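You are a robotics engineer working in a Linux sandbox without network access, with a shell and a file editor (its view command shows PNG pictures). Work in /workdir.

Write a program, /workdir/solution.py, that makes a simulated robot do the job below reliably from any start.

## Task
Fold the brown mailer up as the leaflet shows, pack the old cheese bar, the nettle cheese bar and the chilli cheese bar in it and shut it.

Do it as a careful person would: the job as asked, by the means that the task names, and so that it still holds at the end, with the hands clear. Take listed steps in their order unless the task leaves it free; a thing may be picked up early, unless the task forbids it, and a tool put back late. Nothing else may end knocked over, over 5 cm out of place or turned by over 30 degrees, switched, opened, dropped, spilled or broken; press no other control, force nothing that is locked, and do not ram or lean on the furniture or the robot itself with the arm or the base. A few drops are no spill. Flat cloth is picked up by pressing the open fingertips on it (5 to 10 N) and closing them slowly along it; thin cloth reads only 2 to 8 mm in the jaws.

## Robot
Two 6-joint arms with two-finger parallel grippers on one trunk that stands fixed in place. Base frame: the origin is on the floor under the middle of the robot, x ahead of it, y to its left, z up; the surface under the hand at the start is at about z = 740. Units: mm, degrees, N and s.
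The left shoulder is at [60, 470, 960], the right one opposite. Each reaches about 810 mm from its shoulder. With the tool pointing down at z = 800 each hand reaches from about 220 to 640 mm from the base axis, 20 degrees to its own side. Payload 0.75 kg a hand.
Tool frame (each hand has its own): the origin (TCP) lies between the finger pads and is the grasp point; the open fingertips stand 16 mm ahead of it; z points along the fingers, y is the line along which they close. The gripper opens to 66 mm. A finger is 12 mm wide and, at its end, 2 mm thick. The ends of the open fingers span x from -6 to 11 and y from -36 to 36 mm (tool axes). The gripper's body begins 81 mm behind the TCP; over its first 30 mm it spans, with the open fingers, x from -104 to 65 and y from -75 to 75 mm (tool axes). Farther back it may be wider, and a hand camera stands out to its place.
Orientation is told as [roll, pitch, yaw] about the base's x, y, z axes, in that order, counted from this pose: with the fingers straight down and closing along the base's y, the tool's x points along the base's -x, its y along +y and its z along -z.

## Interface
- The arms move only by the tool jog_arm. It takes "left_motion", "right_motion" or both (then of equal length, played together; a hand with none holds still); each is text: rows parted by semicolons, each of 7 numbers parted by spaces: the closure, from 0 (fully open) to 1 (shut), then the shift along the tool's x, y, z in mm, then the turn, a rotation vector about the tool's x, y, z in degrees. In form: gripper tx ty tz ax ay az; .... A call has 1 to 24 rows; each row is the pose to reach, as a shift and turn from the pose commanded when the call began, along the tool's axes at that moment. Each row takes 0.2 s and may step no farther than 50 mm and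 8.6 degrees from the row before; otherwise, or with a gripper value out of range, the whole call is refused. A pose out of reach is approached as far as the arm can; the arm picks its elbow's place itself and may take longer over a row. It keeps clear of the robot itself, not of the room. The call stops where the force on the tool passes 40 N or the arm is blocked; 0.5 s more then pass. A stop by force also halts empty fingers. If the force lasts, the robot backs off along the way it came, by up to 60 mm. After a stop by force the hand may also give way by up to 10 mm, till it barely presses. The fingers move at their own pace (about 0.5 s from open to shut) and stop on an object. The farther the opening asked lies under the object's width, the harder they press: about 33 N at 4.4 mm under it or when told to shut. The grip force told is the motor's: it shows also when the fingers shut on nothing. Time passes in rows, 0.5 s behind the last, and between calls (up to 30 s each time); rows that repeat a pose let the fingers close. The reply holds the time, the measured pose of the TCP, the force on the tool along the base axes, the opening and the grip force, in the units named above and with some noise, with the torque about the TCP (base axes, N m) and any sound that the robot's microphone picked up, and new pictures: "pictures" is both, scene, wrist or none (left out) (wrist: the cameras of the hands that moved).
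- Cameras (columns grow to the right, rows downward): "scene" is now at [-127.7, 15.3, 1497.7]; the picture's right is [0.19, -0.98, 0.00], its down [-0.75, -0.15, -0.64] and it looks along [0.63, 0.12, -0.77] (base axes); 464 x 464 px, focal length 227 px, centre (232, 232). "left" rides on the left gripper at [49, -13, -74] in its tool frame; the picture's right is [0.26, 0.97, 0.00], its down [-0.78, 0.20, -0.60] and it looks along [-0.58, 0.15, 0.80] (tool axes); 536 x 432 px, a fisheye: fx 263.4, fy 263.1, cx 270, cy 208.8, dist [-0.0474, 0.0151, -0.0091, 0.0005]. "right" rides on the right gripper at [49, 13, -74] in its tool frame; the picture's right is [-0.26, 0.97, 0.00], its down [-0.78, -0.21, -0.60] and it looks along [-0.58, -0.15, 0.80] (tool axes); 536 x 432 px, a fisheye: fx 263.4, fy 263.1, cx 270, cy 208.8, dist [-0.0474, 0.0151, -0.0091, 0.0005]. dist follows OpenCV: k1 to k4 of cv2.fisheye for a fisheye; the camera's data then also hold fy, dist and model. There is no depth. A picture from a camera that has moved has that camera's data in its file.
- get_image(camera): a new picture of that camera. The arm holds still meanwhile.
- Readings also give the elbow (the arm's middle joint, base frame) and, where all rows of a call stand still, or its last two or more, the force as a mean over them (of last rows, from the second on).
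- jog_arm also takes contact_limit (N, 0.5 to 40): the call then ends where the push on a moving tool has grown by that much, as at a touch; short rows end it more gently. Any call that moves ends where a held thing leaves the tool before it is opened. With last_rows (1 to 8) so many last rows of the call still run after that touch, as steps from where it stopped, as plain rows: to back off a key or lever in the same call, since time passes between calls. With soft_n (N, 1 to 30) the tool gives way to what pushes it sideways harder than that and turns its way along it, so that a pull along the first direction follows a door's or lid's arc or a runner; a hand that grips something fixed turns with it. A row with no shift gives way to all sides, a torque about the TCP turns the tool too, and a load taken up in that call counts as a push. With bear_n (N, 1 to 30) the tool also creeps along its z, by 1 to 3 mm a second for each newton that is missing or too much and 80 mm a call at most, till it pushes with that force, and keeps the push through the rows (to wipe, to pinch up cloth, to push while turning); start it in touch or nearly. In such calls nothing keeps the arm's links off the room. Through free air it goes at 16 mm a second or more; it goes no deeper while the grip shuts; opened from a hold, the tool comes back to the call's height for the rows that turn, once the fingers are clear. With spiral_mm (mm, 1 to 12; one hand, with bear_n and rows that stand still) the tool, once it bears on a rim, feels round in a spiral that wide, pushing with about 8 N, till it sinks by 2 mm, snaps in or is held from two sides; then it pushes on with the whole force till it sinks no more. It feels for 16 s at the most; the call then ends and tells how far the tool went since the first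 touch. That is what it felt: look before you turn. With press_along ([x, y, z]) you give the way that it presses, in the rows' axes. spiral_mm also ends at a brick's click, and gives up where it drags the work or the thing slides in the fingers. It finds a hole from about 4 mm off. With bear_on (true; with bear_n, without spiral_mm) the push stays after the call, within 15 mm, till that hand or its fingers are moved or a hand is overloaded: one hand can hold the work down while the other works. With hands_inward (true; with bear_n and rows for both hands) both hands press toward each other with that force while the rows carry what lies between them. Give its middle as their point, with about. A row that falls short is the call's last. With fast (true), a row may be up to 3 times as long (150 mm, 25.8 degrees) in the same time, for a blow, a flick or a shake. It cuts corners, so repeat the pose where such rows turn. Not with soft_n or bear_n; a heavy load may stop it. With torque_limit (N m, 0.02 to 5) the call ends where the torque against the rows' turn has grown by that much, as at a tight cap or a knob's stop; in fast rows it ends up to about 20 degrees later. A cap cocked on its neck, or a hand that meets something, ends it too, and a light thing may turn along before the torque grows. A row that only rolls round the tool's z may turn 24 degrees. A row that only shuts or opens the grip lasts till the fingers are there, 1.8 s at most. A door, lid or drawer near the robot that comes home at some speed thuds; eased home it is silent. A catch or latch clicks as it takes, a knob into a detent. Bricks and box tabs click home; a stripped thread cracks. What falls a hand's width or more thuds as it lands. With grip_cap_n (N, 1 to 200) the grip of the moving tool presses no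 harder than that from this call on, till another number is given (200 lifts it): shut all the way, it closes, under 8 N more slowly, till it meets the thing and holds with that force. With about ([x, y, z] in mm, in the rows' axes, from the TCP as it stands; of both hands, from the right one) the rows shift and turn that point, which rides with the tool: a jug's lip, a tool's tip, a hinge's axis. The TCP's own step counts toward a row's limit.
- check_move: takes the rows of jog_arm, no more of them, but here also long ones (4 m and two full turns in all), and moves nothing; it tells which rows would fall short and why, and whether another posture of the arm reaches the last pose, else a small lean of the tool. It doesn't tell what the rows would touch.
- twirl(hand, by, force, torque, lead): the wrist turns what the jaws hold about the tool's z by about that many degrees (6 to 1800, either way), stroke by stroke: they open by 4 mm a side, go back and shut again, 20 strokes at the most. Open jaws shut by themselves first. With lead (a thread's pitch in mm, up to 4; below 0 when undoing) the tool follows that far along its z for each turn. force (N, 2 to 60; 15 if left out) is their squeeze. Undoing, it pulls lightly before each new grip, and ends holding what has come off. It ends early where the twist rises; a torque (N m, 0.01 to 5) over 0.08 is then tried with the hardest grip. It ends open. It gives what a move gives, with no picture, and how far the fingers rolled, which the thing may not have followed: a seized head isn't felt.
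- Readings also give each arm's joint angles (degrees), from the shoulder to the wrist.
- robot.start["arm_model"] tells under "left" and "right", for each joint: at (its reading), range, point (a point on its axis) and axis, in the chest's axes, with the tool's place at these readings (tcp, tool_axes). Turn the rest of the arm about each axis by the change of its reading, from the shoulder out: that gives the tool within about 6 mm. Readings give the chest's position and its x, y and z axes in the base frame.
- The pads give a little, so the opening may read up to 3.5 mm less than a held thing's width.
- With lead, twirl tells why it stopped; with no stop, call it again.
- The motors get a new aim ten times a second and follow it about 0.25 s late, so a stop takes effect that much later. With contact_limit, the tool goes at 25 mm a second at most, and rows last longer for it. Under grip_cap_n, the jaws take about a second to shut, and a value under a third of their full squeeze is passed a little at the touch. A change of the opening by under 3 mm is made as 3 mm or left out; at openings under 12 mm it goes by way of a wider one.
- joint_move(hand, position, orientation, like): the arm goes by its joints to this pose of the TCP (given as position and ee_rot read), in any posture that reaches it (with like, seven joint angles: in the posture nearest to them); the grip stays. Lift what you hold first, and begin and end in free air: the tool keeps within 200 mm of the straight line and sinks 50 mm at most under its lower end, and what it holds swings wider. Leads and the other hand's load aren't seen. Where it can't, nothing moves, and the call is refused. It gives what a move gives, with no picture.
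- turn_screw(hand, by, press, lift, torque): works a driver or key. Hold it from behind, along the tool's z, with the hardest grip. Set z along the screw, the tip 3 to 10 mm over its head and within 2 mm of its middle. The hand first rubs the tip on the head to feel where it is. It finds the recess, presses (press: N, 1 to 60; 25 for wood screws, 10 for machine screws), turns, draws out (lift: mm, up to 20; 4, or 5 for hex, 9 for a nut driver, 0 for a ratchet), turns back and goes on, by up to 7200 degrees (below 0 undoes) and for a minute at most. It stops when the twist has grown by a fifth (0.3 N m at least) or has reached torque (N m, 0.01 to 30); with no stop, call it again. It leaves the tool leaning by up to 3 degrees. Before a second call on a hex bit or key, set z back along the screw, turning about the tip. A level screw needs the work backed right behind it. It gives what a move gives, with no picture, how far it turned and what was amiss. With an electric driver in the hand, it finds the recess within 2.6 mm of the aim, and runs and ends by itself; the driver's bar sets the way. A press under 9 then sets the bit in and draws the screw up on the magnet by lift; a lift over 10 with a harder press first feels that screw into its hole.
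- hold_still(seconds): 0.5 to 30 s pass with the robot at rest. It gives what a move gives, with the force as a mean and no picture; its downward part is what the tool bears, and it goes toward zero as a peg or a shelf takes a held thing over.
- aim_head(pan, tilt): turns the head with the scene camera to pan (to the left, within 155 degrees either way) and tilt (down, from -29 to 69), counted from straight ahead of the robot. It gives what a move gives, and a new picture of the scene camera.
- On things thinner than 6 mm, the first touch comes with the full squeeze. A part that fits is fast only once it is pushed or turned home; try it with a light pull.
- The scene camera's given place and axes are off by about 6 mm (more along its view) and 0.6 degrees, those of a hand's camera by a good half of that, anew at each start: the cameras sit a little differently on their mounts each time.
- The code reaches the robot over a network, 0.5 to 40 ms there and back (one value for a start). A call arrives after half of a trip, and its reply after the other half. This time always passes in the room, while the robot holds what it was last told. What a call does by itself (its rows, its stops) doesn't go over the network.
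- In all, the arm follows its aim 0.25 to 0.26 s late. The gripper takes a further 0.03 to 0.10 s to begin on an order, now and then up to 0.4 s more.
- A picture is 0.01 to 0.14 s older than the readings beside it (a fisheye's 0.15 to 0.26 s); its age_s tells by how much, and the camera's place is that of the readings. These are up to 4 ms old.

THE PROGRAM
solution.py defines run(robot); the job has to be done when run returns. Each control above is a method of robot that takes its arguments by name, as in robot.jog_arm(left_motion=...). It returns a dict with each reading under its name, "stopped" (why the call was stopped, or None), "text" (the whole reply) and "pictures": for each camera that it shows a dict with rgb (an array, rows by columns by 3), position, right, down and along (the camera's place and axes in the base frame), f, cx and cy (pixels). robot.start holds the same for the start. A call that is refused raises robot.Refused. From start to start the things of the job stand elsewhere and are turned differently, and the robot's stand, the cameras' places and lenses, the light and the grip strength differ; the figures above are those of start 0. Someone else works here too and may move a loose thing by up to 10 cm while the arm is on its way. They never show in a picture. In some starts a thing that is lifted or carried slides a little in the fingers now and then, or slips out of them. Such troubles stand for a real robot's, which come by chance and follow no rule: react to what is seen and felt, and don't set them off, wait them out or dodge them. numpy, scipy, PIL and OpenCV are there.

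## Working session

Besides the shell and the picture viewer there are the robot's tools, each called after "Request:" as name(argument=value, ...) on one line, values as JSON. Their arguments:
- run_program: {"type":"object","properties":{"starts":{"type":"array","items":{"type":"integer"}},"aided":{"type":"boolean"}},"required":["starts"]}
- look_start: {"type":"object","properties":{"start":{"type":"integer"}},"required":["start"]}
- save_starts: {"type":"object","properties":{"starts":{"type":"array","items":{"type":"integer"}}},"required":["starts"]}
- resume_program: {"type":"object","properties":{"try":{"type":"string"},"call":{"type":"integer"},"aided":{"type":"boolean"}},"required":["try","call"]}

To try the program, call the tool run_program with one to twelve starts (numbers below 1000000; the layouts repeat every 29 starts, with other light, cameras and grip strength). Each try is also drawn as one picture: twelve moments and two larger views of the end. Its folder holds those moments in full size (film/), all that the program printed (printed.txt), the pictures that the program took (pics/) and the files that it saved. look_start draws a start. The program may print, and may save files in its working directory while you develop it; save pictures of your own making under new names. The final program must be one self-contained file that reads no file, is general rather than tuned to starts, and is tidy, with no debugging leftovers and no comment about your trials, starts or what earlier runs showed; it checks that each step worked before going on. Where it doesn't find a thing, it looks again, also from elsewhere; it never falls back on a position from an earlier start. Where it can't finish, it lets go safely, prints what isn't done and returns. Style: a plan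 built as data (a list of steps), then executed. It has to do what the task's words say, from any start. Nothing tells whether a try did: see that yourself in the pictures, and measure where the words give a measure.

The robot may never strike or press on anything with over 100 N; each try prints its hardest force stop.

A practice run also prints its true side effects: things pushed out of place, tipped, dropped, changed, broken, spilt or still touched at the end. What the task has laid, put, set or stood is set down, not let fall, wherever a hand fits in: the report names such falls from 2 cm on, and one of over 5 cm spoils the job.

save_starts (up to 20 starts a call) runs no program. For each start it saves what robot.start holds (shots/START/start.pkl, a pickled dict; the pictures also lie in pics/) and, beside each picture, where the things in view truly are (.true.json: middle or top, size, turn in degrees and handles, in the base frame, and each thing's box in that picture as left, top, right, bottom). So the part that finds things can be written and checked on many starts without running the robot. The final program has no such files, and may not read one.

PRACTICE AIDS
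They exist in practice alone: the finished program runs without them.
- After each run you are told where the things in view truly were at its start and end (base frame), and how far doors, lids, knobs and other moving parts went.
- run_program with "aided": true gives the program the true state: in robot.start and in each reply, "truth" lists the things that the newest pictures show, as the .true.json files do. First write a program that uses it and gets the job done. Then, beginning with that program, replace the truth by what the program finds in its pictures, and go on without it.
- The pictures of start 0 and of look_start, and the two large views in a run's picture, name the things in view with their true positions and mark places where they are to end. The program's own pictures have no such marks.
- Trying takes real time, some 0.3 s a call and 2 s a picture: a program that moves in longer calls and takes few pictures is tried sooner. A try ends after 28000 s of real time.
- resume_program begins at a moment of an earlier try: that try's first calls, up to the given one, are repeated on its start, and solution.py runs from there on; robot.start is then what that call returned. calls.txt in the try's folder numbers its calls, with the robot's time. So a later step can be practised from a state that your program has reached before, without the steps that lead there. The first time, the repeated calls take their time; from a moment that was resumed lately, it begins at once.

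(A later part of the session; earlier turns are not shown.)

```bash
cd /workdir && cat src/a_geom.py src/b_motion.py
```

```text
"""Fold a flat mailer blank into a box, pack three cheese bars in it and shut it.

Units are mm, degrees, N and s.  The mailer's frame has its origin on the table under the middle of
the floor panel, X toward the lid and Y to the left.  Steps are written for the left hand ("near")
working on the left side with the right hand ("far") helping, and are mirrored for the other side.
"""
import itertools
import re
from dataclasses import dataclass, field, replace
from functools import partial

import cv2
import numpy as np
from scipy.ndimage import map_coordinates
from scipy.optimize import least_squares
from scipy.spatial import cKDTree
from scipy.spatial.transform import Rotation


class Trouble(Exception):
    """A step did not go as it should."""


# ---------------------------------------------------------------- geometry

def vec(*values):
    return np.array(values, float)


def unit(v):
    return np.asarray(v, float) / np.linalg.norm(v)


def cos(angle):
    return np.cos(np.radians(angle))


def sin(angle):
    return np.sin(np.radians(angle))


def wrap(angle, period=360):
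    return (angle + period / 2) % period - period / 2


def rot(x, y, z):
    """The matrix of a rotation vector."""
    return cv2.Rodrigues(np.radians(vec(x, y, z)))[0]


def rotvec(matrix):
    return Rotation.from_matrix(matrix).as_rotvec(degrees=True)


def halfway(a, b):
    """The pose midway between two poses."""
    return (a[0] + b[0]) / 2, a[1] @ rot(*rotvec(a[1].T @ b[1]) / 2)


def aimed(z, x):
    """Tool axes with the fingers along z and the tool's x as near to x as it can be."""
    z = unit(z)
    x = unit(x - z * np.dot(x, z))
    return np.column_stack([x, np.cross(z, x), z])


DOWN = np.diag([-1.0, 1.0, -1.0])


def leaning(toward, by, yaw=0):
    """Tool axes: pointing down and yawed, then with the wrist leant toward an azimuth."""
    return rot(-by * sin(toward), by * cos(toward), 0) @ rot(0, 0, yaw) @ DOWN


# ---------------------------------------------------------------- arm kinematics

SHOULDER = {1: vec(60, 470, 960), -1: vec(60, -470, 960)}
UPPER_ARM, FOREARM, HAND, ELBOW_BEND = 305.85, 300.0, 199.7, 11.227
JOINT_LOW = vec(-175, -104, -175, 2, -175, -105, -175)
JOINT_HIGH = vec(175, 70, 175, 178, 175, 126, 175)
JOINT_STIFFNESS = vec(70, 255, np.inf, 235, 85, 88, 12)     # N m per radian
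JOINT_PLAY = vec(0.14, 0.63, 0, 0.45, 0.3, 0.3, 0.2)        # how far friction holds a joint back


def chain(side, q):
    """The TCP, the tool's axes, and each joint's axis and a point on it."""
    turret = rot(0, 0, -side * q[0])
    elbow = SHOULDER[side] + UPPER_ARM * (turret @ rot(0, q[1] + ELBOW_BEND, 0))[:, 2]
    forearm = turret @ rot(0, q[1] + q[3], 0)
    wrist = elbow + FOREARM * forearm[:, 2]
    rolled = forearm @ rot(0, 0, -side * q[4])
    tool = rolled @ rot(0, q[5], 0) @ rot(0, 0, -side * q[6])
    axes = np.array([-side * turret[:, 2], turret[:, 1], np.zeros(3), turret[:, 1],
                     -side * forearm[:, 2], rolled[:, 1], -side * tool[:, 2]])
    points = np.array([SHOULDER[side]] * 3 + [elbow] + [wrist] * 3)
    return wrist + HAND * tool[:, 2], tool, axes, points


def postures(side, tcp, tool):
    """Both sets of joint angles for a pose (wrist bent either way); none if it is out of reach."""
    span = tcp - HAND * tool[:, 2] - SHOULDER[side]
    length = np.linalg.norm(span)
    if length > UPPER_ARM + FOREARM - 0.5:
        return []
    turret = np.degrees(np.arctan2(span[1], span[0]))
    elbow = np.degrees(np.arccos((length ** 2 - UPPER_ARM ** 2 - FOREARM ** 2) / (2 * UPPER_ARM * FOREARM)))
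    lift = np.degrees(np.arctan2(np.hypot(*span[:2]), span[2])
                      - np.arccos((UPPER_ARM ** 2 + length ** 2 - FOREARM ** 2) / (2 * UPPER_ARM * length)))
    forearm = rot(0, 0, turret) @ rot(0, lift + elbow, 0)
    a, b, c = Rotation.from_matrix(forearm.T @ tool).as_euler('ZYZ', degrees=True)
    arm = [-side * turret, lift - ELBOW_BEND, 0, elbow + ELBOW_BEND]
    return [vec(*arm, -side * a, b, -side * c), vec(*arm, wrap(180 - side * a), -b, wrap(180 - side * c))]


def nearest(options, q):
    return min(options, key=lambda option: np.abs(wrap(option - q)).sum())


def room(q):
    """How far the joints stay from their limits."""
    return np.minimum(q - JOINT_LOW, JOINT_HIGH - q).min()


def limited(q):
    return np.clip(q, JOINT_LOW + 3, JOINT_HIGH - 3)


def deflection(side, q, tip, push):
    """How far the joints give under the arm's weight and while the fingertip pushes with a force."""
    tcp, tool, axes, points = chain(side, q)
    drop = np.cross(axes, tcp - points)[:, 2] / 1000
    weight = vec(0, 0.15, 0, 0.35, 0, 0, 0) - vec(0, 1.9, 0, 0, 3.5, 1.3, 0) * drop
    torque = np.cross(axes, tcp + tool @ tip - points) @ push / 1000
    return weight - np.degrees(torque / JOINT_STIFFNESS)


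def compliance(side, q):
    """How far the fingertips give for each newton along each axis."""
    tcp, tool, axes, points = chain(side, q)
    levers = np.cross(axes, tcp + 16 * tool[:, 2] - points)
    return levers.T @ (levers / JOINT_STIFFNESS[:, None]) / 1000


# ---------------------------------------------------------------- moving the hands

TABLE = 740.0
OPEN = 66.0
ROW_TIME = 0.2
SAFE_READING = 31.0         # of force; the robot stops at 40 N
LEG = 45.0                  # a longer move by the joints may stray from the straight way
LEEWAY = 8.0                # by how much a way may ask for more than a joint's limit
ASIDE = (12, -22, 0, 135)   # shoulder and elbow angles at which the wrist has room to turn over
MOUNT = {side: (vec(48.6, -side * 12.9, -73.9), rot(0, 0, side * 165.2) @ rot(0, 36.64, 0) @ rot(0, 0, -90)) for side in (1, -1)}

# An arm's errors: shift and turn of its shoulder, offsets of its six joints, shift and tilt of its tool.
USUAL_ERRORS = vec(0, 0, 2.5, 0, 0.5, 0, 0, 0, 0, 0, 0, 0, -0.85, 0.25, -0.4, 0, 0)
ERROR_DOUBTS = vec(3, 3, 3, 0.7, 0.7, 0.7, 1, 1, 1, 3, 3, 5, 0.7, 0.7, 0.7, 0.3, 0.3)


def fingertip(finger, gap):
    """The end of the finger on the tool's +y or -y side (0: between them), in tool axes."""
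    return vec(4.5, finger * gap / 2, 16)


BODY = np.array([((-25, -75, -100), (25, 75, -81)), ((-45, -35, -140), (35, 35, -81)), ((-28, -28, -230), (28, 28, -140)),
                 ((-110, -21, -135), (-45, 21, -92)), ((25, -28, -105), (65, 28, -70))], float)
FINGER = np.array([((-4, 0, 3), (12, 8, 16)), ((-11, 0, -14), (15, 16, 3)), ((-23, 0, -81), (22, 27, -14))], float)
LOAD = np.array([((-45, -23, -14), (55, 23, 38))], float)


def clearance(tcp, tool, gap, points, loaded=False):
    """How far a hand stays from some points, and its body from the table."""
    finger = FINGER + (0, gap / 2, 0)
    twin = np.sort(finger * (1, -1, 1), axis=1)
    boxes = np.concatenate([BODY, finger, twin] + [LOAD] * loaded)
    local = (points - tcp) @ tool
    local = local[np.abs(local - (0, 0, -90)).max(1) < 190, None]
    apart = np.linalg.norm(np.maximum(np.maximum(boxes[:, 0] - local, local - boxes[:, 1]), 0), axis=2).min(initial=50)
    return min(apart, tcp[2] - TABLE + (BODY * tool[2]).min(1).sum(1).min())


def outline_points(tcp, tool):
    """Points on a hand, for the other one to keep away from."""
    grid = np.stack(np.meshgrid(*[np.linspace(0, 1, 4)] * 3), -1).reshape(-1, 3)
    boxes = np.concatenate([BODY, [((-15, -50, -81), (15, 50, 16))]])
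    return tcp + (boxes[:, None, 0] + grid * (boxes[:, None, 1] - boxes[:, None, 0])).reshape(-1, 3) @ tool.T


@dataclass
class Way:
    """A way point of one fingertip.  What is left out stays as it is."""
    at: object = None       # where the fingertip goes
    by: object = None       # or how far it shifts
    turn: object = None     # the tool's axes
    finger: object = None   # which fingertip is meant
    gap: object = None      # the opening of the fingers
    grip: object = None     # the opening asked for, where a held thing keeps them from it
    push: object = None     # the force that the fingertip is to exert
    place: object = None    # the frame's place, where the mailer is being slid along
    speed: float = 80.0
    time: float = ROW_TIME


@dataclass
class Aim:
    """What a hand is trying to do, in base axes."""
    tcp: np.ndarray
    tool: np.ndarray
    finger: int = 0
    gap: float = OPEN
    grip: float = OPEN
    push: np.ndarray = field(default_factory=lambda: np.zeros(3))

    @property
    def tip(self):
        return self.tcp + self.tool @ fingertip(self.finger, self.gap)


class Hand:
    """One arm, with what is known of its errors."""

    def __init__(self, name, reply):
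        self.name = name
        self.side = 1 if name == 'left' else -1
        self.errors, self.mount = USUAL_ERRORS, MOUNT[self.side]
        self.load = None        # the grasp by which it holds a bar
        self.settle(reply)

    def true_pose(self, q, errors=None):
        """Where the tool really is at these joint readings."""
        e = self.errors if errors is None else errors
        tcp, tool = chain(self.side, q + np.insert(e[6:12], 2, 0))[:2]
        base, shoulder = rot(*e[3:6]), SHOULDER[self.side]
        return shoulder + e[:3] + base @ (tcp + tool @ e[12:15] - shoulder), base @ tool @ rot(*e[15:17], 0)

    def camera(self, q, errors=None):
        """Where the hand's camera really is at these joint readings."""
        tcp, tool = self.true_pose(q, errors)
        return tcp + tool @ self.mount[0], tool @ self.mount[1]

    def readings_in(self, picture):
        """The joint readings at which a picture was taken."""
        position, axes = camera_pose(picture)
        tool = axes @ MOUNT[self.side][1].T
        return nearest(postures(self.side, position - tool @ MOUNT[self.side][0], tool), picture.get('like', self.q))

    def readings_for(self, tcp, tool):
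        """The joint readings at which the tool really has this pose."""
        e = self.errors
        base, shoulder = rot(*e[3:6]), SHOULDER[self.side]
        tool = base.T @ tool @ rot(*e[15:17], 0).T
        tcp = shoulder + base.T @ (tcp - e[:3] - shoulder) - tool @ e[12:15]
        return [wrap(q - np.insert(e[6:12], 2, 0)) for q in postures(self.side, tcp, tool)]

    def joints(self, reply):
        """The joint readings of a reply, made exact with the finer reading of the pose."""
        rough = vec(*reply[self.name + '_joint angles'])
        tool = Rotation.from_euler('xyz', reply[self.name + '_ee_rot'], degrees=True).as_matrix() @ DOWN
        exact = nearest(postures(self.side, vec(*reply[self.name + '_position']), tool) or [rough], rough)
        return exact if np.abs(exact - rough).max() < 1 else rough

    def settle(self, reply):
        """Take the measured pose as the commanded one, as the robot does after a stop."""
        self.q = self.joints(reply)
        self.slack = np.zeros(7)
        self.command = chain(self.side, self.q)[:2]
        gap = float(np.clip(reply[self.name + '_opening'], 0, OPEN))
        self.aim = Aim(*self.true_pose(self.q), gap=gap, grip=0 if self.load else gap)

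    def follow(self, aim):
        """The pose to command next so that the soft arm ends up where it is aimed."""
        tool = aim.tool
        for _ in range(3):      # near a joint's limit the tool's turn gives way, not the fingertip's place
            options = self.readings_for(aim.tip - tool @ fingertip(aim.finger, aim.gap), tool)
            if not options:
                raise Trouble(f'the {self.name} hand cannot reach')
            q = self.q + wrap(nearest(options, self.q) - self.q)
            if not -LEEWAY - 3 < room(q) < 2.5:
                break
            tool = self.true_pose(limited(q))[1]
        if room(q) < 0 or np.abs(q - self.q).max() > 120:
            raise Trouble(f'the {self.name} arm would meet a joint limit')
        self.slack = np.clip(self.slack + (q - self.q) / 0.1, -1, 1)
        self.q, self.aim = q, aim
        give = deflection(self.side, q, fingertip(aim.finger, aim.gap), aim.push)
        return chain(self.side, q - give + JOINT_PLAY * self.slack)[:2]

    def spell(self, rows):
        """The text of a motion through these openings and poses, the last of which is then the commanded one."""
        tcp, tool = self.command
        self.command = rows[-1][1:]
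        numbers = [(1 - grip / OPEN, *tool.T @ (p - tcp), *rotvec(tool.T @ r)) for grip, p, r in rows]
        return ';'.join(' '.join(f'{x:.3f}' for x in row) for row in numbers)


class Rig:
    """Both hands, moved in a frame on the table that may be mirrored."""

    def __init__(self, robot, scene):
        self.robot, self.scene = robot, scene
        self.reply = robot.start
        self.hands = {1: Hand('left', self.reply), -1: Hand('right', self.reply)}
        self.head = np.zeros(3), np.eye(3)      # how the head's camera sits off its told place
        self.learnt = False                     # whether the arms' errors are known
        self.lead = 1                           # the side of the hand that raises the walls
        self.views, self.sounds = [], []        # of the last look, and what has been heard
        self.use((0, 0, 0), 1)

    def use(self, place, side):
        """Work in the frame at (x, y, yaw), with the hand of that side as the near one."""
        self.side = side
        self.mirror = np.diag([1.0, side, 1.0])
        self.origin, self.axes = self.frame(place)
        self.near, self.far = self.hands[side], self.hands[-side]

    @property
    def angles(self):
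        """The creases' angles, with the near side's panels named as the left ones."""
        return {self.flap(name): self.scene.angles.get(name, 0) for name in PANELS}

    def flap(self, name):
        return name if isinstance(name, str) else (name[0], name[1] * self.side)

    def expect(self, angles):
        """Note the angles that the next motion should leave some creases at."""
        for name, angle in angles.items():
            if self.flap(name) not in self.scene.fixed:
                self.scene.before.setdefault(self.flap(name), self.scene.angles.get(self.flap(name), 0))
                self.scene.angles[self.flap(name)] = angle

    def fix(self, angles):
        """Note that some creases are locked at these angles from now on."""
        for name, angle in angles.items():
            self.scene.before.pop(self.flap(name), None)
            self.scene.angles[self.flap(name)] = angle
            self.scene.fixed.add(self.flap(name))

    def frame(self, place):
        return vec(place[0], place[1], TABLE), rot(0, 0, place[2]) @ self.mirror

    def target(self, aim, way):
        """The aim that a way point sets, coming from the given one."""
        origin, axes = (self.origin, self.axes) if way.place is None else self.frame(way.place)
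        finger = aim.finger if way.finger is None else way.finger * self.side
        tool = aim.tool if way.turn is None else axes @ way.turn @ self.mirror
        gap = aim.gap if way.gap is None else way.gap
        grip = way.grip if way.grip is not None else aim.grip if way.gap is None else gap
        push = aim.push if way.push is None else axes @ way.push
        tip = aim.tcp + aim.tool @ fingertip(finger, aim.gap) if way.at is None else origin + axes @ way.at
        if way.by is not None:
            tip = tip + axes @ way.by
        return Aim(tip - tool @ fingertip(finger, gap), tool, finger, gap, grip, push)

    def path(self, aim, ways):
        """The aims, one a row, that lead through the way points."""
        aims = []
        for way in ways:
            end = self.target(aim, way)
            start = aim.tcp + aim.tool @ fingertip(end.finger, aim.gap)
            turn = rotvec(aim.tool.T @ end.tool)
            time = max(way.time, np.linalg.norm(turn) / 33,
                       np.linalg.norm(end.tip - start) / way.speed + np.linalg.norm(end.push - aim.push) / 60)
            for t in np.linspace(0, 1, int(np.ceil(time / ROW_TIME - 1e-6)) + 1)[1:]:
                tool = aim.tool @ rot(*turn * t)
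                gap = aim.gap + t * (end.gap - aim.gap)
                tcp = start + t * (end.tip - start) - tool @ fingertip(end.finger, gap)
                aims.append(Aim(tcp, tool, end.finger, gap, aim.grip + t * (end.grip - aim.grip),
                                aim.push + t * (end.push - aim.push)))
            aim = end
        return aims

    def hear(self, reply):
        self.reply = reply
        if reply.get('heard'):
            self.sounds.append(str(reply['heard']))
        return reply

    def move(self, near=(), far=(), carrying=False, **options):
        """Take the hands through their way points at the same time."""
        paths = {hand: self.path(hand.aim, ways) for hand, ways in ((self.near, near), (self.far, far)) if ways}
        count = max(map(len, paths.values()))
        rows = {hand: [(aim.grip, *hand.follow(aim)) for aim in aims + aims[-1:] * (count - len(aims))]
                for hand, aims in paths.items()}
        first = 0
        while first < count:
            motions = {hand.name + '_motion': hand.spell(rows[hand][first:first + 24]) for hand in rows}
            stop = self.hear(self.robot.jog_arm(**motions, **options))['stopped']
            if not stop:
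                first += 24
            elif 'left the tool' in stop and not carrying:      # a flap has slid along the fingers
                first += int(re.search(r'row (\d+)', stop)[1])
                for hand in rows:
                    hand.command = chain(hand.side, hand.joints(self.reply))[:2]
                    rows[hand][first:first] = [(rows[hand][first - 1][0], *halfway(hand.command, rows[hand][first - 1][1:])),
                                               rows[hand][first - 1]]
                count += 2
            else:
                for hand in rows:
                    hand.settle(self.reply)
                raise Trouble(stop)

    def press(self, hand, force):
        """Feel with a light push where the surface under a fingertip is, then press on it; stay under the robot's force stop."""
        role = 'near' if hand is self.near else 'far'
        self.move(**{role: [Way(push=(0, 0, -10)), Way(time=0.4)]})
        rise = np.clip(self.tip(hand)[2] - (hand.aim.tip[2] - TABLE), -5, 5)
        spare = SAFE_READING - np.linalg.norm(self.reply[hand.name + '_wrist_force']) + 1.5 * rise
        self.move(**{role: [Way(by=(0, 0, rise), push=(0, 0, -min(force, 10 + spare)), time=0.4)]})

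    def insist(self, most=10):
        """Push harder where the near fingertip is held back from its aim, up to a force."""
        hand = self.near
        for _ in range(3):
            miss = self.miss(hand)
            if np.linalg.norm(miss) < 1.5:
                break
            push = hand.aim.push + 0.9 * np.linalg.solve(compliance(hand.side, hand.q), self.axes @ miss)
            self.move([Way(push=self.axes.T @ push * min(1, most / np.linalg.norm(push)), time=0.4)])

    def jump(self, hand, way, then=()):
        """Go through free air by the joints, in the posture that best suits the way points to come."""
        aim = self.target(hand.aim, way)
        aim.gap, aim.grip, aim.push = hand.aim.gap, hand.aim.grip, np.zeros(3)
        aims = [aim] + self.path(aim, then)
        q = self.posture(hand, aims)
        if q is None:
            q = self.posture(hand, aims, -LEEWAY)
        if q is None:
            raise Trouble(f'the {hand.name} hand cannot reach')
        for stop in self.route(hand, q):
            for leg in np.linspace(hand.q, stop, 2 + int(np.abs(stop - hand.q).max() / LEG))[1:]:
                self.swing(hand, leg)
        hand.aim = aim

    def obstacles(self, hand, but=None):
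        other = self.hands[-hand.side].aim
        return np.concatenate([self.scene.points(but), outline_points(other.tcp, other.tool)])

    def route(self, hand, goal):
        """Joint readings to pass through so that the hand reaches the goal without touching anything."""
        points = self.obstacles(hand)

        def free(q):
            return clearance(*hand.true_pose(q), hand.aim.gap, points, bool(hand.load))

        def shifted(q, *shift):
            tcp, tool = hand.true_pose(q)
            options = hand.readings_for(tcp + shift, tool)
            moved = nearest(options, q) if options else q
            return moved if room(moved) > 2 else q

        def least(stops):
            legs = zip([hand.q] + stops, stops)
            return min(free(q) for a, b in legs for q in np.linspace(a, b, 3 + int(np.abs(b - a).max() / 4))[1:-1])

        turning_over = goal[5] * hand.q[5] < 0 and np.abs(goal - hand.q).max() > 20
        aside = vec(*ASIDE, (goal[4] + hand.q[4]) / 2, np.sign(goal[5]) * 8 if turning_over else goal[5], (goal[6] + hand.q[6]) / 2)
        shifts = [None] + [(x, hand.side * y, z) for x, y, z in ((0, 0, 60), (-20, 90, 40), (-30, 40, 150), (-60, 170, 120))]
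        choices = sorted(itertools.product(range(len(shifts)), range(len(shifts)), (1,) if turning_over else (0, 1)),
                         key=lambda choice: choice[0] + choice[1] + 3 * choice[2])
        wanted, best = min(20, free(hand.q), free(goal)) - 2, (-np.inf, None)
        for first, last, detour in choices:
            stops = [shifted(hand.q, *shifts[first])] if first else []
            stops += [aside] * detour + ([shifted(goal, *shifts[last])] if last else []) + [goal]
            best = max(best, (least(stops), stops), key=lambda rated: rated[0])
            if best[0] >= wanted:
                break
        return best[1]

    def swing(self, hand, q, splits=3):
        """Go straight to these joint readings, in shorter legs if the robot asks for that."""
        goal = q - deflection(hand.side, q, np.zeros(3), np.zeros(3))
        tcp, tool = chain(hand.side, goal)[:2]
        angles = Rotation.from_matrix(tool @ DOWN).as_euler('xyz', degrees=True)
        try:
            self.hear(self.robot.joint_move(hand=hand.name, position=tcp.tolist(), orientation=angles.tolist(),
                                            like=goal.tolist()))
        except self.robot.Refused as refusal:
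            if not splits:
                raise Trouble(f'the {hand.name} arm found no way: {refusal}')
            self.swing(hand, (hand.q + q) / 2, splits - 1)
            return self.swing(hand, q, splits - 1)
        if self.reply['stopped']:
            hand.settle(self.reply)
            raise Trouble(self.reply['stopped'])
        hand.q, hand.command, hand.slack = q, (tcp, tool), np.zeros(7)
        hand.aim = Aim(*hand.true_pose(q), gap=hand.aim.gap, grip=hand.aim.grip)

    @staticmethod
    def stretch(hand, aim):
        """How far the wrist is from the shoulder."""
        return np.linalg.norm(aim.tcp - HAND * aim.tool[:, 2] - SHOULDER[hand.side])

    @staticmethod
    def posture(hand, aims, margin=3):
        """Joint readings for the first aim from which all of them can be followed, or None."""
        options = [hand.readings_for(aim.tcp, aim.tool) for aim in aims]
        if not all(options):
            return None
        for start in options[0]:
            track = [start]
            for choice in options[1:]:
                track.append(track[-1] + wrap(nearest(choice, track[-1]) - track[-1]))
            if min(map(room, track)) > margin:
                return limited(start)
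        return None

    def wait(self, seconds):
        self.hear(self.robot.hold_still(seconds=seconds))

    def opening(self, hand):
        return self.reply[hand.name + '_opening']

    def tip(self, hand):
        """Where the fingertip that is being moved has got to."""
        tcp, tool = hand.true_pose(hand.joints(self.reply))
        return self.axes.T @ (tcp + tool @ fingertip(hand.aim.finger, self.opening(hand)) - self.origin)

    def miss(self, hand):
        """The way from that fingertip to its aim."""
        return self.axes.T @ (hand.aim.tip - self.origin) - self.tip(hand)
```

```bash
cd /workdir && cat src/c_model.py src/d_world.py src/h_plan.py
```

```text
# ---------------------------------------------------------------- the mailer

CARD = 3.0
WALL_X, LID_X, TUCK_X = 59.0, 118.2, 232.7
EAR_Y, OUTER_Y, TOP_Y, INNER_Y, WING_Y = 100.0, 103.3, 162.3, 169.1, 92.0


@dataclass
class Panel:
    parent: object
    hinge: np.ndarray       # a point of the crease in the flat blank
    axis: np.ndarray        # folding up turns the panel about this
    outline: np.ndarray     # corners in the flat blank


def build_panels():
    """The panels of the blank by name; those of one side are named (part, side)."""
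    def panel(parent, x, y, axis, outline):
        return Panel(parent, vec(x, y, CARD / 2), vec(*axis), np.array(outline, float))

    def both_halves(half):
        return half + [(x, -y) for x, y in reversed(half)]

    ear = [(62.5, 100), (117, 100), (115, 130), (101, 156), (67, 156), (63, 152)]
    wing = [(122, 92), (227.4, 92), (209.5, 142), (170, 142), (160, 137), (150, 131), (141, 124), (133, 116.5),
            (127, 108.5), (123.5, 101)]
    foot = [(54.5, 227.6), (43, 227.6), (41, 230.5), (23, 230.5), (21, 227.6)]
    tuck = [(TUCK_X, 87.5), (266, 87.5), (273.5, 86), (280, 82), (284, 75.5), (285.5, 68)]
    panels = {
        'floor': panel(None, 0, 0, (0, 0, 0), both_halves([(-WALL_X, OUTER_Y), (WALL_X, OUTER_Y)])),
        'front': panel('floor', -WALL_X, 0, (0, 1, 0), both_halves([(-WALL_X, EAR_Y), (-119, EAR_Y), (-119, 12), (-109, 4)])),
        'back': panel('floor', WALL_X, 0, (0, -1, 0), both_halves([(WALL_X, EAR_Y), (LID_X, EAR_Y)])),
        'lid': panel('back', LID_X, 0, (0, -1, 0), both_halves([(LID_X, WING_Y), (TUCK_X, WING_Y)])),
        'tuck': panel('lid', TUCK_X, 0, (0, -1, 0), both_halves(tuck)),
    }
    for side in (1, -1):
        for name, parent, y, outline in (
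                ('front ear', 'front', EAR_Y, [(-x, y) for x, y in ear]),
                ('back ear', 'back', EAR_Y, ear),
                ('wing', 'lid', WING_Y, wing),
                ('outer', 'floor', OUTER_Y, [(-61, OUTER_Y), (61, OUTER_Y), (61, TOP_Y), (-61, TOP_Y)]),
                ('top', ('outer', side), TOP_Y, [(-58, TOP_Y), (58, TOP_Y), (58, INNER_Y), (-58, INNER_Y)]),
                ('inner', ('top', side), INNER_Y, [(-58, INNER_Y), (58, INNER_Y)] + foot + [(-x, y) for x, y in reversed(foot)])):
            panels[name, side] = panel(parent, 0, side * y, (side, 0, 0), [(x, side * y) for x, y in outline])
    return panels


PANELS = build_panels()


def folded(angles):
    """For each panel the rotation and shift that take it from the flat blank to its folded place."""
    poses = {None: (np.eye(3), np.zeros(3))}
    for name, panel in PANELS.items():
        turn, shift = poses[panel.parent]
        bend = rot(*panel.axis * angles.get(name, 0))
        poses[name] = (turn @ bend, shift + turn @ (panel.hinge - bend @ panel.hinge))
    return poses


def on(name, angles, x, y, z=CARD / 2):
    """Where a point of the flat blank is when the creases have these angles."""
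    turn, shift = folded(angles)[name]
    return turn @ vec(x, y, z) + shift


def spread(outline, step=9):
    """Points all over a flat shape and along its edges."""
    corners = np.array(outline, np.float32)
    grid = itertools.product(*(np.arange(low + step / 2, high, step) for low, high in zip(corners.min(0), corners.max(0))))
    inside = [point for point in grid if cv2.pointPolygonTest(corners, tuple(map(float, point)), False) > 0]
    rim = [point for a, b in zip(corners, np.roll(corners, 1, 0)) for point in np.linspace(a, b, 2 + int(np.linalg.norm(a - b) / step))]
    return np.array(inside + rim, float)


def lifted(points, z):
    return np.column_stack([points, np.full(len(points), z)])


def placed(points, place):
    """Points of a frame on the table, in the base frame."""
    return points @ rot(0, 0, place[2]).T + (place[0], place[1], TABLE)


def rectangle(length, width):
    return np.array([(1, 1), (-1, 1), (-1, -1), (1, -1)]) * (length / 2, width / 2)


BAR = vec(90, 46, 18)
BAR_POINTS = lifted(spread(rectangle(*BAR[:2])), BAR[2])
PANEL_POINTS = {name: lifted(spread(panel.outline), CARD / 2) for name, panel in PANELS.items()}
BASE_EDGE, BASE_TOP = 185, 833      # the robot's base plate overhangs the table
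BASE_POINTS = np.array([(BASE_EDGE - x, y, BASE_TOP) for x in (0, 25, 55) for y in range(-600, 601, 12)], float)


@dataclass
class Scene:
    """What is known of the things on the table."""
    place: object = None                            # the mailer's x, y and yaw
    angles: dict = field(default_factory=dict)      # how far its creases are bent
    before: dict = field(default_factory=dict)      # the earlier angles of those not seen since they were worked on
    fixed: set = field(default_factory=set)         # the creases that the side walls have locked
    bars: dict = field(default_factory=dict)        # x, y and yaw of each bar that lies about
    packed: dict = field(default_factory=dict)      # for each bar in the box, at which end it lies (0: in between)
    leaflet: np.ndarray = field(default_factory=lambda: np.zeros((0, 3)))
    table: np.ndarray = field(default_factory=lambda: np.zeros((0, 3)))     # points that are bare table

    def mailer_points(self):
        if self.place is None:
            return np.zeros((0, 3))
        poses = folded(self.angles)
        return placed(np.concatenate([PANEL_POINTS[name] @ poses[name][0].T + poses[name][1] for name in PANELS]), self.place)

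    def points(self, but=None):
        bars = [placed(BAR_POINTS, bar) for name, bar in self.bars.items() if name != but]
        return np.concatenate([self.mailer_points(), self.leaflet, BASE_POINTS] + bars)


# ---------------------------------------------------------------- looking

HEAD_AIMS = ((0, 55), (18, 60), (-18, 60))
PARKED = Way(at=(300, 450, 250), turn=leaning(90, 10, 90), finger=0)
LOOKOUTS = [Way(at=(15, 205, 215), turn=leaning(90, 62, 90), finger=0), Way(at=(5, 190, 165), turn=leaning(90, 36, 90), finger=0)]
PAD_MARGIN = 2      # the fingertips are taken to be this much lower than they look
CALIBRATION_TURNS = ((100, 42, 150), (115, 20, 90), (90, 33, 90), (180, 18, 0), (90, 52, 50), (90, 45, 0), (90, 45, -60), (180, 15, 180))


def snapshots(rig, *hands):
    """Pictures of the hands' cameras, taken when the arms have come to rest."""
    rig.wait(0.6)
    return [dict(seen(rig.robot.get_image(camera=hand.name))['pictures'][hand.name], like=hand.q) for hand in hands]


def hand_view(hand, picture):
    return View(picture, hand.camera(hand.readings_in(picture)), hand.mount)


def open_hands(rig):
    if min(hand.aim.grip for hand in rig.hands.values()) < OPEN:
        rig.move([Way(gap=OPEN, time=0.6)], [Way(gap=OPEN, time=0.6)], grip_cap_n=200)


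def park(rig, side):
    rig.use((0, 0, 0), side)
    rig.jump(rig.near, PARKED)


def head_picture(rig, attempt):
    """Take the hands out of the head's sight, and return its picture of the table."""
    for side in (1, -1):
        park(rig, side)
    pan, tilt = HEAD_AIMS[attempt % len(HEAD_AIMS)]
    picture = rig.robot.aim_head(pan=pan, tilt=tilt)['pictures']['scene']
    keep('scene', rig, picture)
    return picture


def head_view(rig, picture):
    position, axes = camera_pose(picture)
    return View(picture, (position + axes @ rig.head[0], axes @ rig.head[1]))


def survey(rig):
    """Find the leaflet, the bare table and the bars that lie about; look elsewhere for those not seen at first."""
    scene, views = rig.scene, []
    scene.bars = {}
    for attempt in range(len(HEAD_AIMS)):
        views.append(head_view(rig, head_picture(rig, attempt)))
        for name in BAR_COLOURS:
            if name not in scene.packed and name not in scene.bars:
                match, place = find_bar(views[-1], name, (450, 0), 1150)
                print('   ', name, '%.2f' % match, place)
                if match > 0.55:
                    scene.bars[name] = place
        if len(scene.bars) + len(scene.packed) == len(BAR_COLOURS):
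            break
    if abs(scene.angles.get('back', 0)) < 20:
        scene.leaflet = find_leaflet(views[0])
    bare = (np.abs(views[0].tint) < 0.035) & (np.abs(views[0].light - 0.95) < 0.25) & (views[0].clear > 0)
    points, bare = views[0].from_above(bare.astype(np.float32), (450, 0, 0), 500, 1300, 6)
    scene.table = points[cv2.erode(bare, np.ones((3, 3))) > 0.9]
    return views[0]


def side_views(rig):
    """Views of the mailer from its left and its right, slanting and from above."""
    place, hands, pictures = rig.scene.place, list(rig.hands.values()), []
    for lookout in LOOKOUTS:
        for hand in hands:
            rig.use((max(place[0], 310), place[1], np.clip(place[2], -8, 8)), hand.side)
            rig.jump(hand, lookout)
        open_hands(rig)
        pictures += snapshots(rig, *hands)
    keep('look', rig, pictures)
    return [hand_view(hand, picture) for hand, picture in zip(itertools.cycle(hands), pictures)]


def look(rig):
    """See where the mailer is now and how far its creases are bent, and work in its frame from here on."""
    scene, side = rig.scene, rig.side
    for attempt in range(len(HEAD_AIMS)):
        rig.views = side_views(rig)
        fit = compare(rig, track(rig.views, scene))
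        if fit.match > 0.6 and fit.seen > 80:
            scene.place, scene.angles, scene.before = fit.place, fit.angles, {}
            return rig.use(scene.place, side)
        scene.place = find_mailer(head_view(rig, head_picture(rig, attempt)), scene.angles)
    raise Trouble('the mailer cannot be made out')


def track(views, scene):
    """Fit the mailer to some views, trying its last-worked creases both as they were and as they should be."""
    doubts = {name: 4 if abs(scene.angles.get(name, 0)) > 5 else 1 for name in NAMES[1:] if name not in scene.fixed}
    doubts.update({name: 20 for name in scene.before})
    guesses = [{**scene.angles, **{name: angle + share * (scene.angles[name] - angle) for name, angle in scene.before.items()}}
               for share in ((1, 0.5, 0) if scene.before else (1,))]
    fit = max((Fit(views, scene.place, guess, 15, doubts, (0.7, 0.2)) for guess in guesses), key=lambda fit: fit.search(least=5))
    fit.refine()
    for name in scene.before:
        if name[0] in ('front ear', 'back ear', 'wing'):
            fit.scan(name, -20, 125)
    return fit


def learn_arms(rig):
    """Take pictures of the flat blank from many sides, and learn from them where the hands and the head really are."""
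    scene, pictures = rig.scene, {hand: [] for hand in rig.hands.values()}
    for side, hand in rig.hands.items():
        points = rig.obstacles(hand)
        for (toward, lean, yaw) in CALIBRATION_TURNS:
            turn = leaning(toward, lean, yaw)
            for x, y in ((90, 110 * abs(sin(yaw))), (90, 120), (40, 120), (20, 170)):
                rig.use((*placed(vec(x, side * y, 0), scene.place)[:2], 0), side)
                way = Way(at=-turn[:, 2] * (135 + lean / 3), turn=turn, finger=0)
                aim = rig.target(hand.aim, way)
                if rig.posture(hand, [aim]) is not None and rig.stretch(hand, aim) < 585 and clearance(aim.tcp, aim.tool, OPEN, points) > 35:
                    rig.jump(hand, way)
                    pictures[hand] += snapshots(rig, hand)
                    break
        park(rig, side)
    keep('cal', rig, list(pictures.values()))
    scene.place, share = calibrate(pictures, scene.place)
    print('calibrated', share, [len(p) for p in pictures.values()])
    for hand in pictures:
        hand.aim = Aim(*hand.true_pose(hand.q), gap=hand.aim.gap, grip=hand.aim.grip)
    view = View(head_picture(rig, 0))
    fit = Fit([view], scene.place, {}, 0, {}, (8, 0.7))
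    fit.search()
    fit.refine((4, 2.5, 2))
    shift, turn = fit.values[-6:].reshape(2, 3)
    print('head', fit.match, shift, turn)
    rig.learnt = share > 0.8 and fit.match > 0.7 and np.abs(shift).max() < 25 and np.abs(turn).max() < 2.2
    if rig.learnt:
        rig.head = shift @ view.axes, rot(*turn @ view.axes)


def calibrate(pictures, place):
    """Fit each arm's errors to its pictures of the flat blank.  Returns the blank's place and the share of pictures that agree."""
    sightings = []
    for hand, shots in pictures.items():
        views = [hand_view(hand, picture) for picture in shots]
        hand.mount = find_mount(views[0], np.mean([view.light for view in views], 0), MOUNT[hand.side])
        for picture in shots:
            fit = Fit([hand_view(hand, picture)], place, {}, 0, {}, (18, 4))
            fit.search()
            fit.refine((10, 6, 3, 2))
            if fit.match > 0.7 and fit.seen > 60:
                doubt = np.linalg.inv(fit.information) + np.diag(np.repeat((0.4, 0.08), 3) ** 2)
                sightings.append((hand, hand.readings_in(picture), fit.poses(fit.values)[2][0], np.linalg.cholesky(np.linalg.inv(doubt)).T))
    if min(sum(sighting[0] is hand for sighting in sightings) for hand in pictures) < 4:
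        return place, 0

    def misses(values):
        errors, frame = dict(zip(pictures, values[3:].reshape(2, -1))), rot(0, 0, values[2])
        apart = []
        for hand, q, (position, axes), weight in sightings:
            told, told_axes = hand.camera(q, errors[hand])
            apart.append(weight @ np.append(placed(position, values[:3]) - told, rotvec(frame @ axes @ told_axes.T)))
        return np.append(apart, (values - prior) / doubts)

    prior, doubts = np.concatenate([place, USUAL_ERRORS, USUAL_ERRORS]), np.concatenate([(30, 30, 5), ERROR_DOUBTS, ERROR_DOUBTS])
    values = least_squares(misses, prior, x_scale=doubts).x
    result = least_squares(misses, values, x_scale=doubts, loss='cauchy', f_scale=2.5)
    for hand, errors in zip(pictures, result.x[3:].reshape(2, -1)):
        hand.errors = errors - np.eye(len(errors))[2] * PAD_MARGIN
    agreeing = np.linalg.norm(result.fun[:6 * len(sightings)].reshape(-1, 6), axis=1) < 7
    return result.x[:3], agreeing.sum() / sum(map(len, pictures.values()))




# ---------------------------------------------------------------- getting ready

# Where the hands come low over the table, from the bench: middle, length and width of each area.
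LOW_PASSES = ((-10, 0, 100, 590), (-12, 0, 44, 816), (50, 302, 80, 24), (50, -302, 80, 24), (145, 235, 20, 20))


def find_things(rig):
    view = survey(rig)
    rig.scene.place = find_mailer(view, {})
    if Fit([view], rig.scene.place, {}, 15, {}, (0, 0)).refine((4, 2.5, 2)).match < 0.6:
        rig.scene.place = find_mailer(head_view(rig, head_picture(rig, 1)), {})
    print('found', rig.scene.place, 'leaflet', rig.scene.leaflet.min(0, initial=999), rig.scene.leaflet.max(0, initial=-999))


def all_found(rig):
    return rig.scene.place is not None and len(rig.scene.bars) == len(BAR_COLOURS)


def get_bearings(rig):
    find_things(rig)
    if not all_found(rig):
        raise Trouble('not all things are in sight')
    learn_arms(rig)


def first_place(rig):
    """Where the flat blank has to lie for the near hand to reach its back ear."""
    return vec(np.clip(rig.scene.leaflet[:, 0].min(initial=700) - 315, 285, 300), 70 * rig.side, 8 * rig.side)


def workspace(rig):
    """Points that the blank or the fingers will pass over while the box is made up."""
    first, bench = first_place(rig), BENCH * (1, rig.side, 1)
    route = slide_route(rig.scene.place, first)
    places = [place for here, there in zip(route, route[1:]) for place in np.linspace(here, there, 5)]
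    parts = [Scene(place).mailer_points() for place in places]
    parts += [Scene(place, {'back': 90}).mailer_points() for place in np.linspace(first, bench, 4)]
    for x, y, length, width in LOW_PASSES:
        parts.append(placed(lifted(spread(rectangle(length, width)) + (x, y * rig.side), 0), bench))
    return np.concatenate(parts)


def bars_in_the_way(rig):
    busy = cKDTree(workspace(rig)[:, :2])
    return [name for name, bar in rig.scene.bars.items() if busy.query(placed(BAR_POINTS, bar)[:, :2])[0].min() < 14]


def lay_out(rig):
    """Choose the hand that raises the back wall, clear the bars out of the way and slide the blank within its reach."""
    def effort(side):
        rig.use(rig.scene.place, side)
        return 150 * len(bars_in_the_way(rig)) + np.linalg.norm((first_place(rig) - rig.scene.place) * (1, 1, 2))

    survey(rig)
    look(rig)
    rig.lead = min((1, -1), key=effort)
    for _ in range(6):
        rig.use(rig.scene.place, rig.lead)
        names, busy = bars_in_the_way(rig), workspace(rig)
        if not names:
            return slide(rig, first_place(rig))
        move_bar(rig, max(names, key=lambda name: plan_grasp(rig, name, ANY_TURNS) is not None), busy)
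        look(rig)
    raise Trouble('there is no room for the bars')


def laid_out(rig):
    rig.use(rig.scene.place, rig.lead)
    look(rig)
    return np.abs((rig.scene.place - first_place(rig)) * (1, 1, 2.5)).max() < 15


# ---------------------------------------------------------------- the plan

@dataclass
class Step:
    name: str
    action: object
    check: object       # looks whether the action has done what it should
    side: int = 0       # of the near hand; 0 leaves it to the layout
    tries: int = 3


def creases(limits):
    """A check that some creases are bent within their limits."""
    def check(rig):
        look(rig)
        return all(low <= rig.angles[name] <= high for name, (low, high) in limits.items())
    return check


def build_plan():
    sides = {1: 'left', -1: 'right'}
    ears = {('front ear', 1): (72, 105), ('back ear', 1): (72, 105)}
    return [
        Step('find the things and learn where the hands are', get_bearings, lambda rig: rig.learnt),
        Step('lay the blank out', lay_out, laid_out, tries=4),
        Step('raise the back wall', raise_back, creases({'back': (79, 100)})),
        Step('raise the front wall', raise_front, creases({'front': (79, 100)})),
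        *(Step(f'fold the {sides[side]} ears in', fold_ears, creases(ears), side) for side in (1, -1)),
        Step('stand the walls upright', stand_walls, creases({'front': (80, 95), 'back': (80, 95)}), -1),
        *(Step(f'roll the {sides[side]} side wall in', roll_side, side_holds, side) for side in (-1, 1)),
        *(Step(f'pack the {name} cheese bar', partial(pack, name=name), partial(is_packed, name=name), tries=4) for name in BAR_COLOURS),
        *(Step(f"bend the lid's {sides[side]} wing and its tuck", bend_flaps, creases({('wing', 1): (79, 104), 'tuck': (45, 100)}), side)
          for side in (1, -1)),
        Step('bend the tuck square', squeeze_tuck, creases({'tuck': (78, 105)}), 1),
        Step('tuck the lid in', tuck_in, creases({'lid': (62, 100), 'tuck': (75, 180)}), 1),
        Step('press the lid home', press_lid, creases({'lid': (82.5, 100)}), 1, tries=4),
    ]


def back_off(rig):
    """Lay a held bar back, let go of everything else and take the hands away along their fingers, then up."""
    def put_back(hand):
        if hand.load and holds_bar(rig, hand):
            rig.move([Way(by=(0, 0, max(85 - rig.tip(hand)[2], 0)), speed=50)], carrying=True)
            lay_down(rig, hand.load, hand.load.place)

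    def let_go(hand):
        hand.load = None
        rig.move([Way(gap=min(hand.aim.gap + 20, OPEN), push=(0, 0, 0), time=0.8)], grip_cap_n=200)

    def withdraw(hand):
        rig.move([Way(by=-45 * rig.axes.T @ hand.aim.tool[:, 2], speed=50)])

    def rise(hand):
        rig.move([Way(by=(0, 0, 45))])

    for side, stage in itertools.product((1, -1), (put_back, let_go, withdraw, rise)):
        rig.use((0, 0, 0), side)
        try:
            stage(rig.near)
        except (Trouble, rig.robot.Refused):
            rig.near.settle(rig.reply)


def attempt(rig, step, work):
    """Run the action or the check of a step, and get clear if it runs into trouble."""
    rig.use((0, 0, 0) if rig.scene.place is None else rig.scene.place, step.side or rig.lead)
    try:
        return work(rig)
    except (Trouble, rig.robot.Refused) as trouble:
        print(f'{step.name}: {trouble}')
        back_off(rig)


def carry_out(rig, step):
    for _ in range(step.tries):
        mark(rig, step)
        attempt(rig, step, step.action)
        if attempt(rig, step, step.check):
            return True
    return False


def run(robot):
    rig, plan = Rig(robot, Scene()), build_plan()
    while plan and carry_out(rig, plan[0]):
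        plan.pop(0)
    for side in (1, -1):
        attempt(rig, Step('clear the hands', None, None), partial(park, side=side))
    print('not done: ' + '; '.join(step.name for step in plan) if plan else 'done')
```

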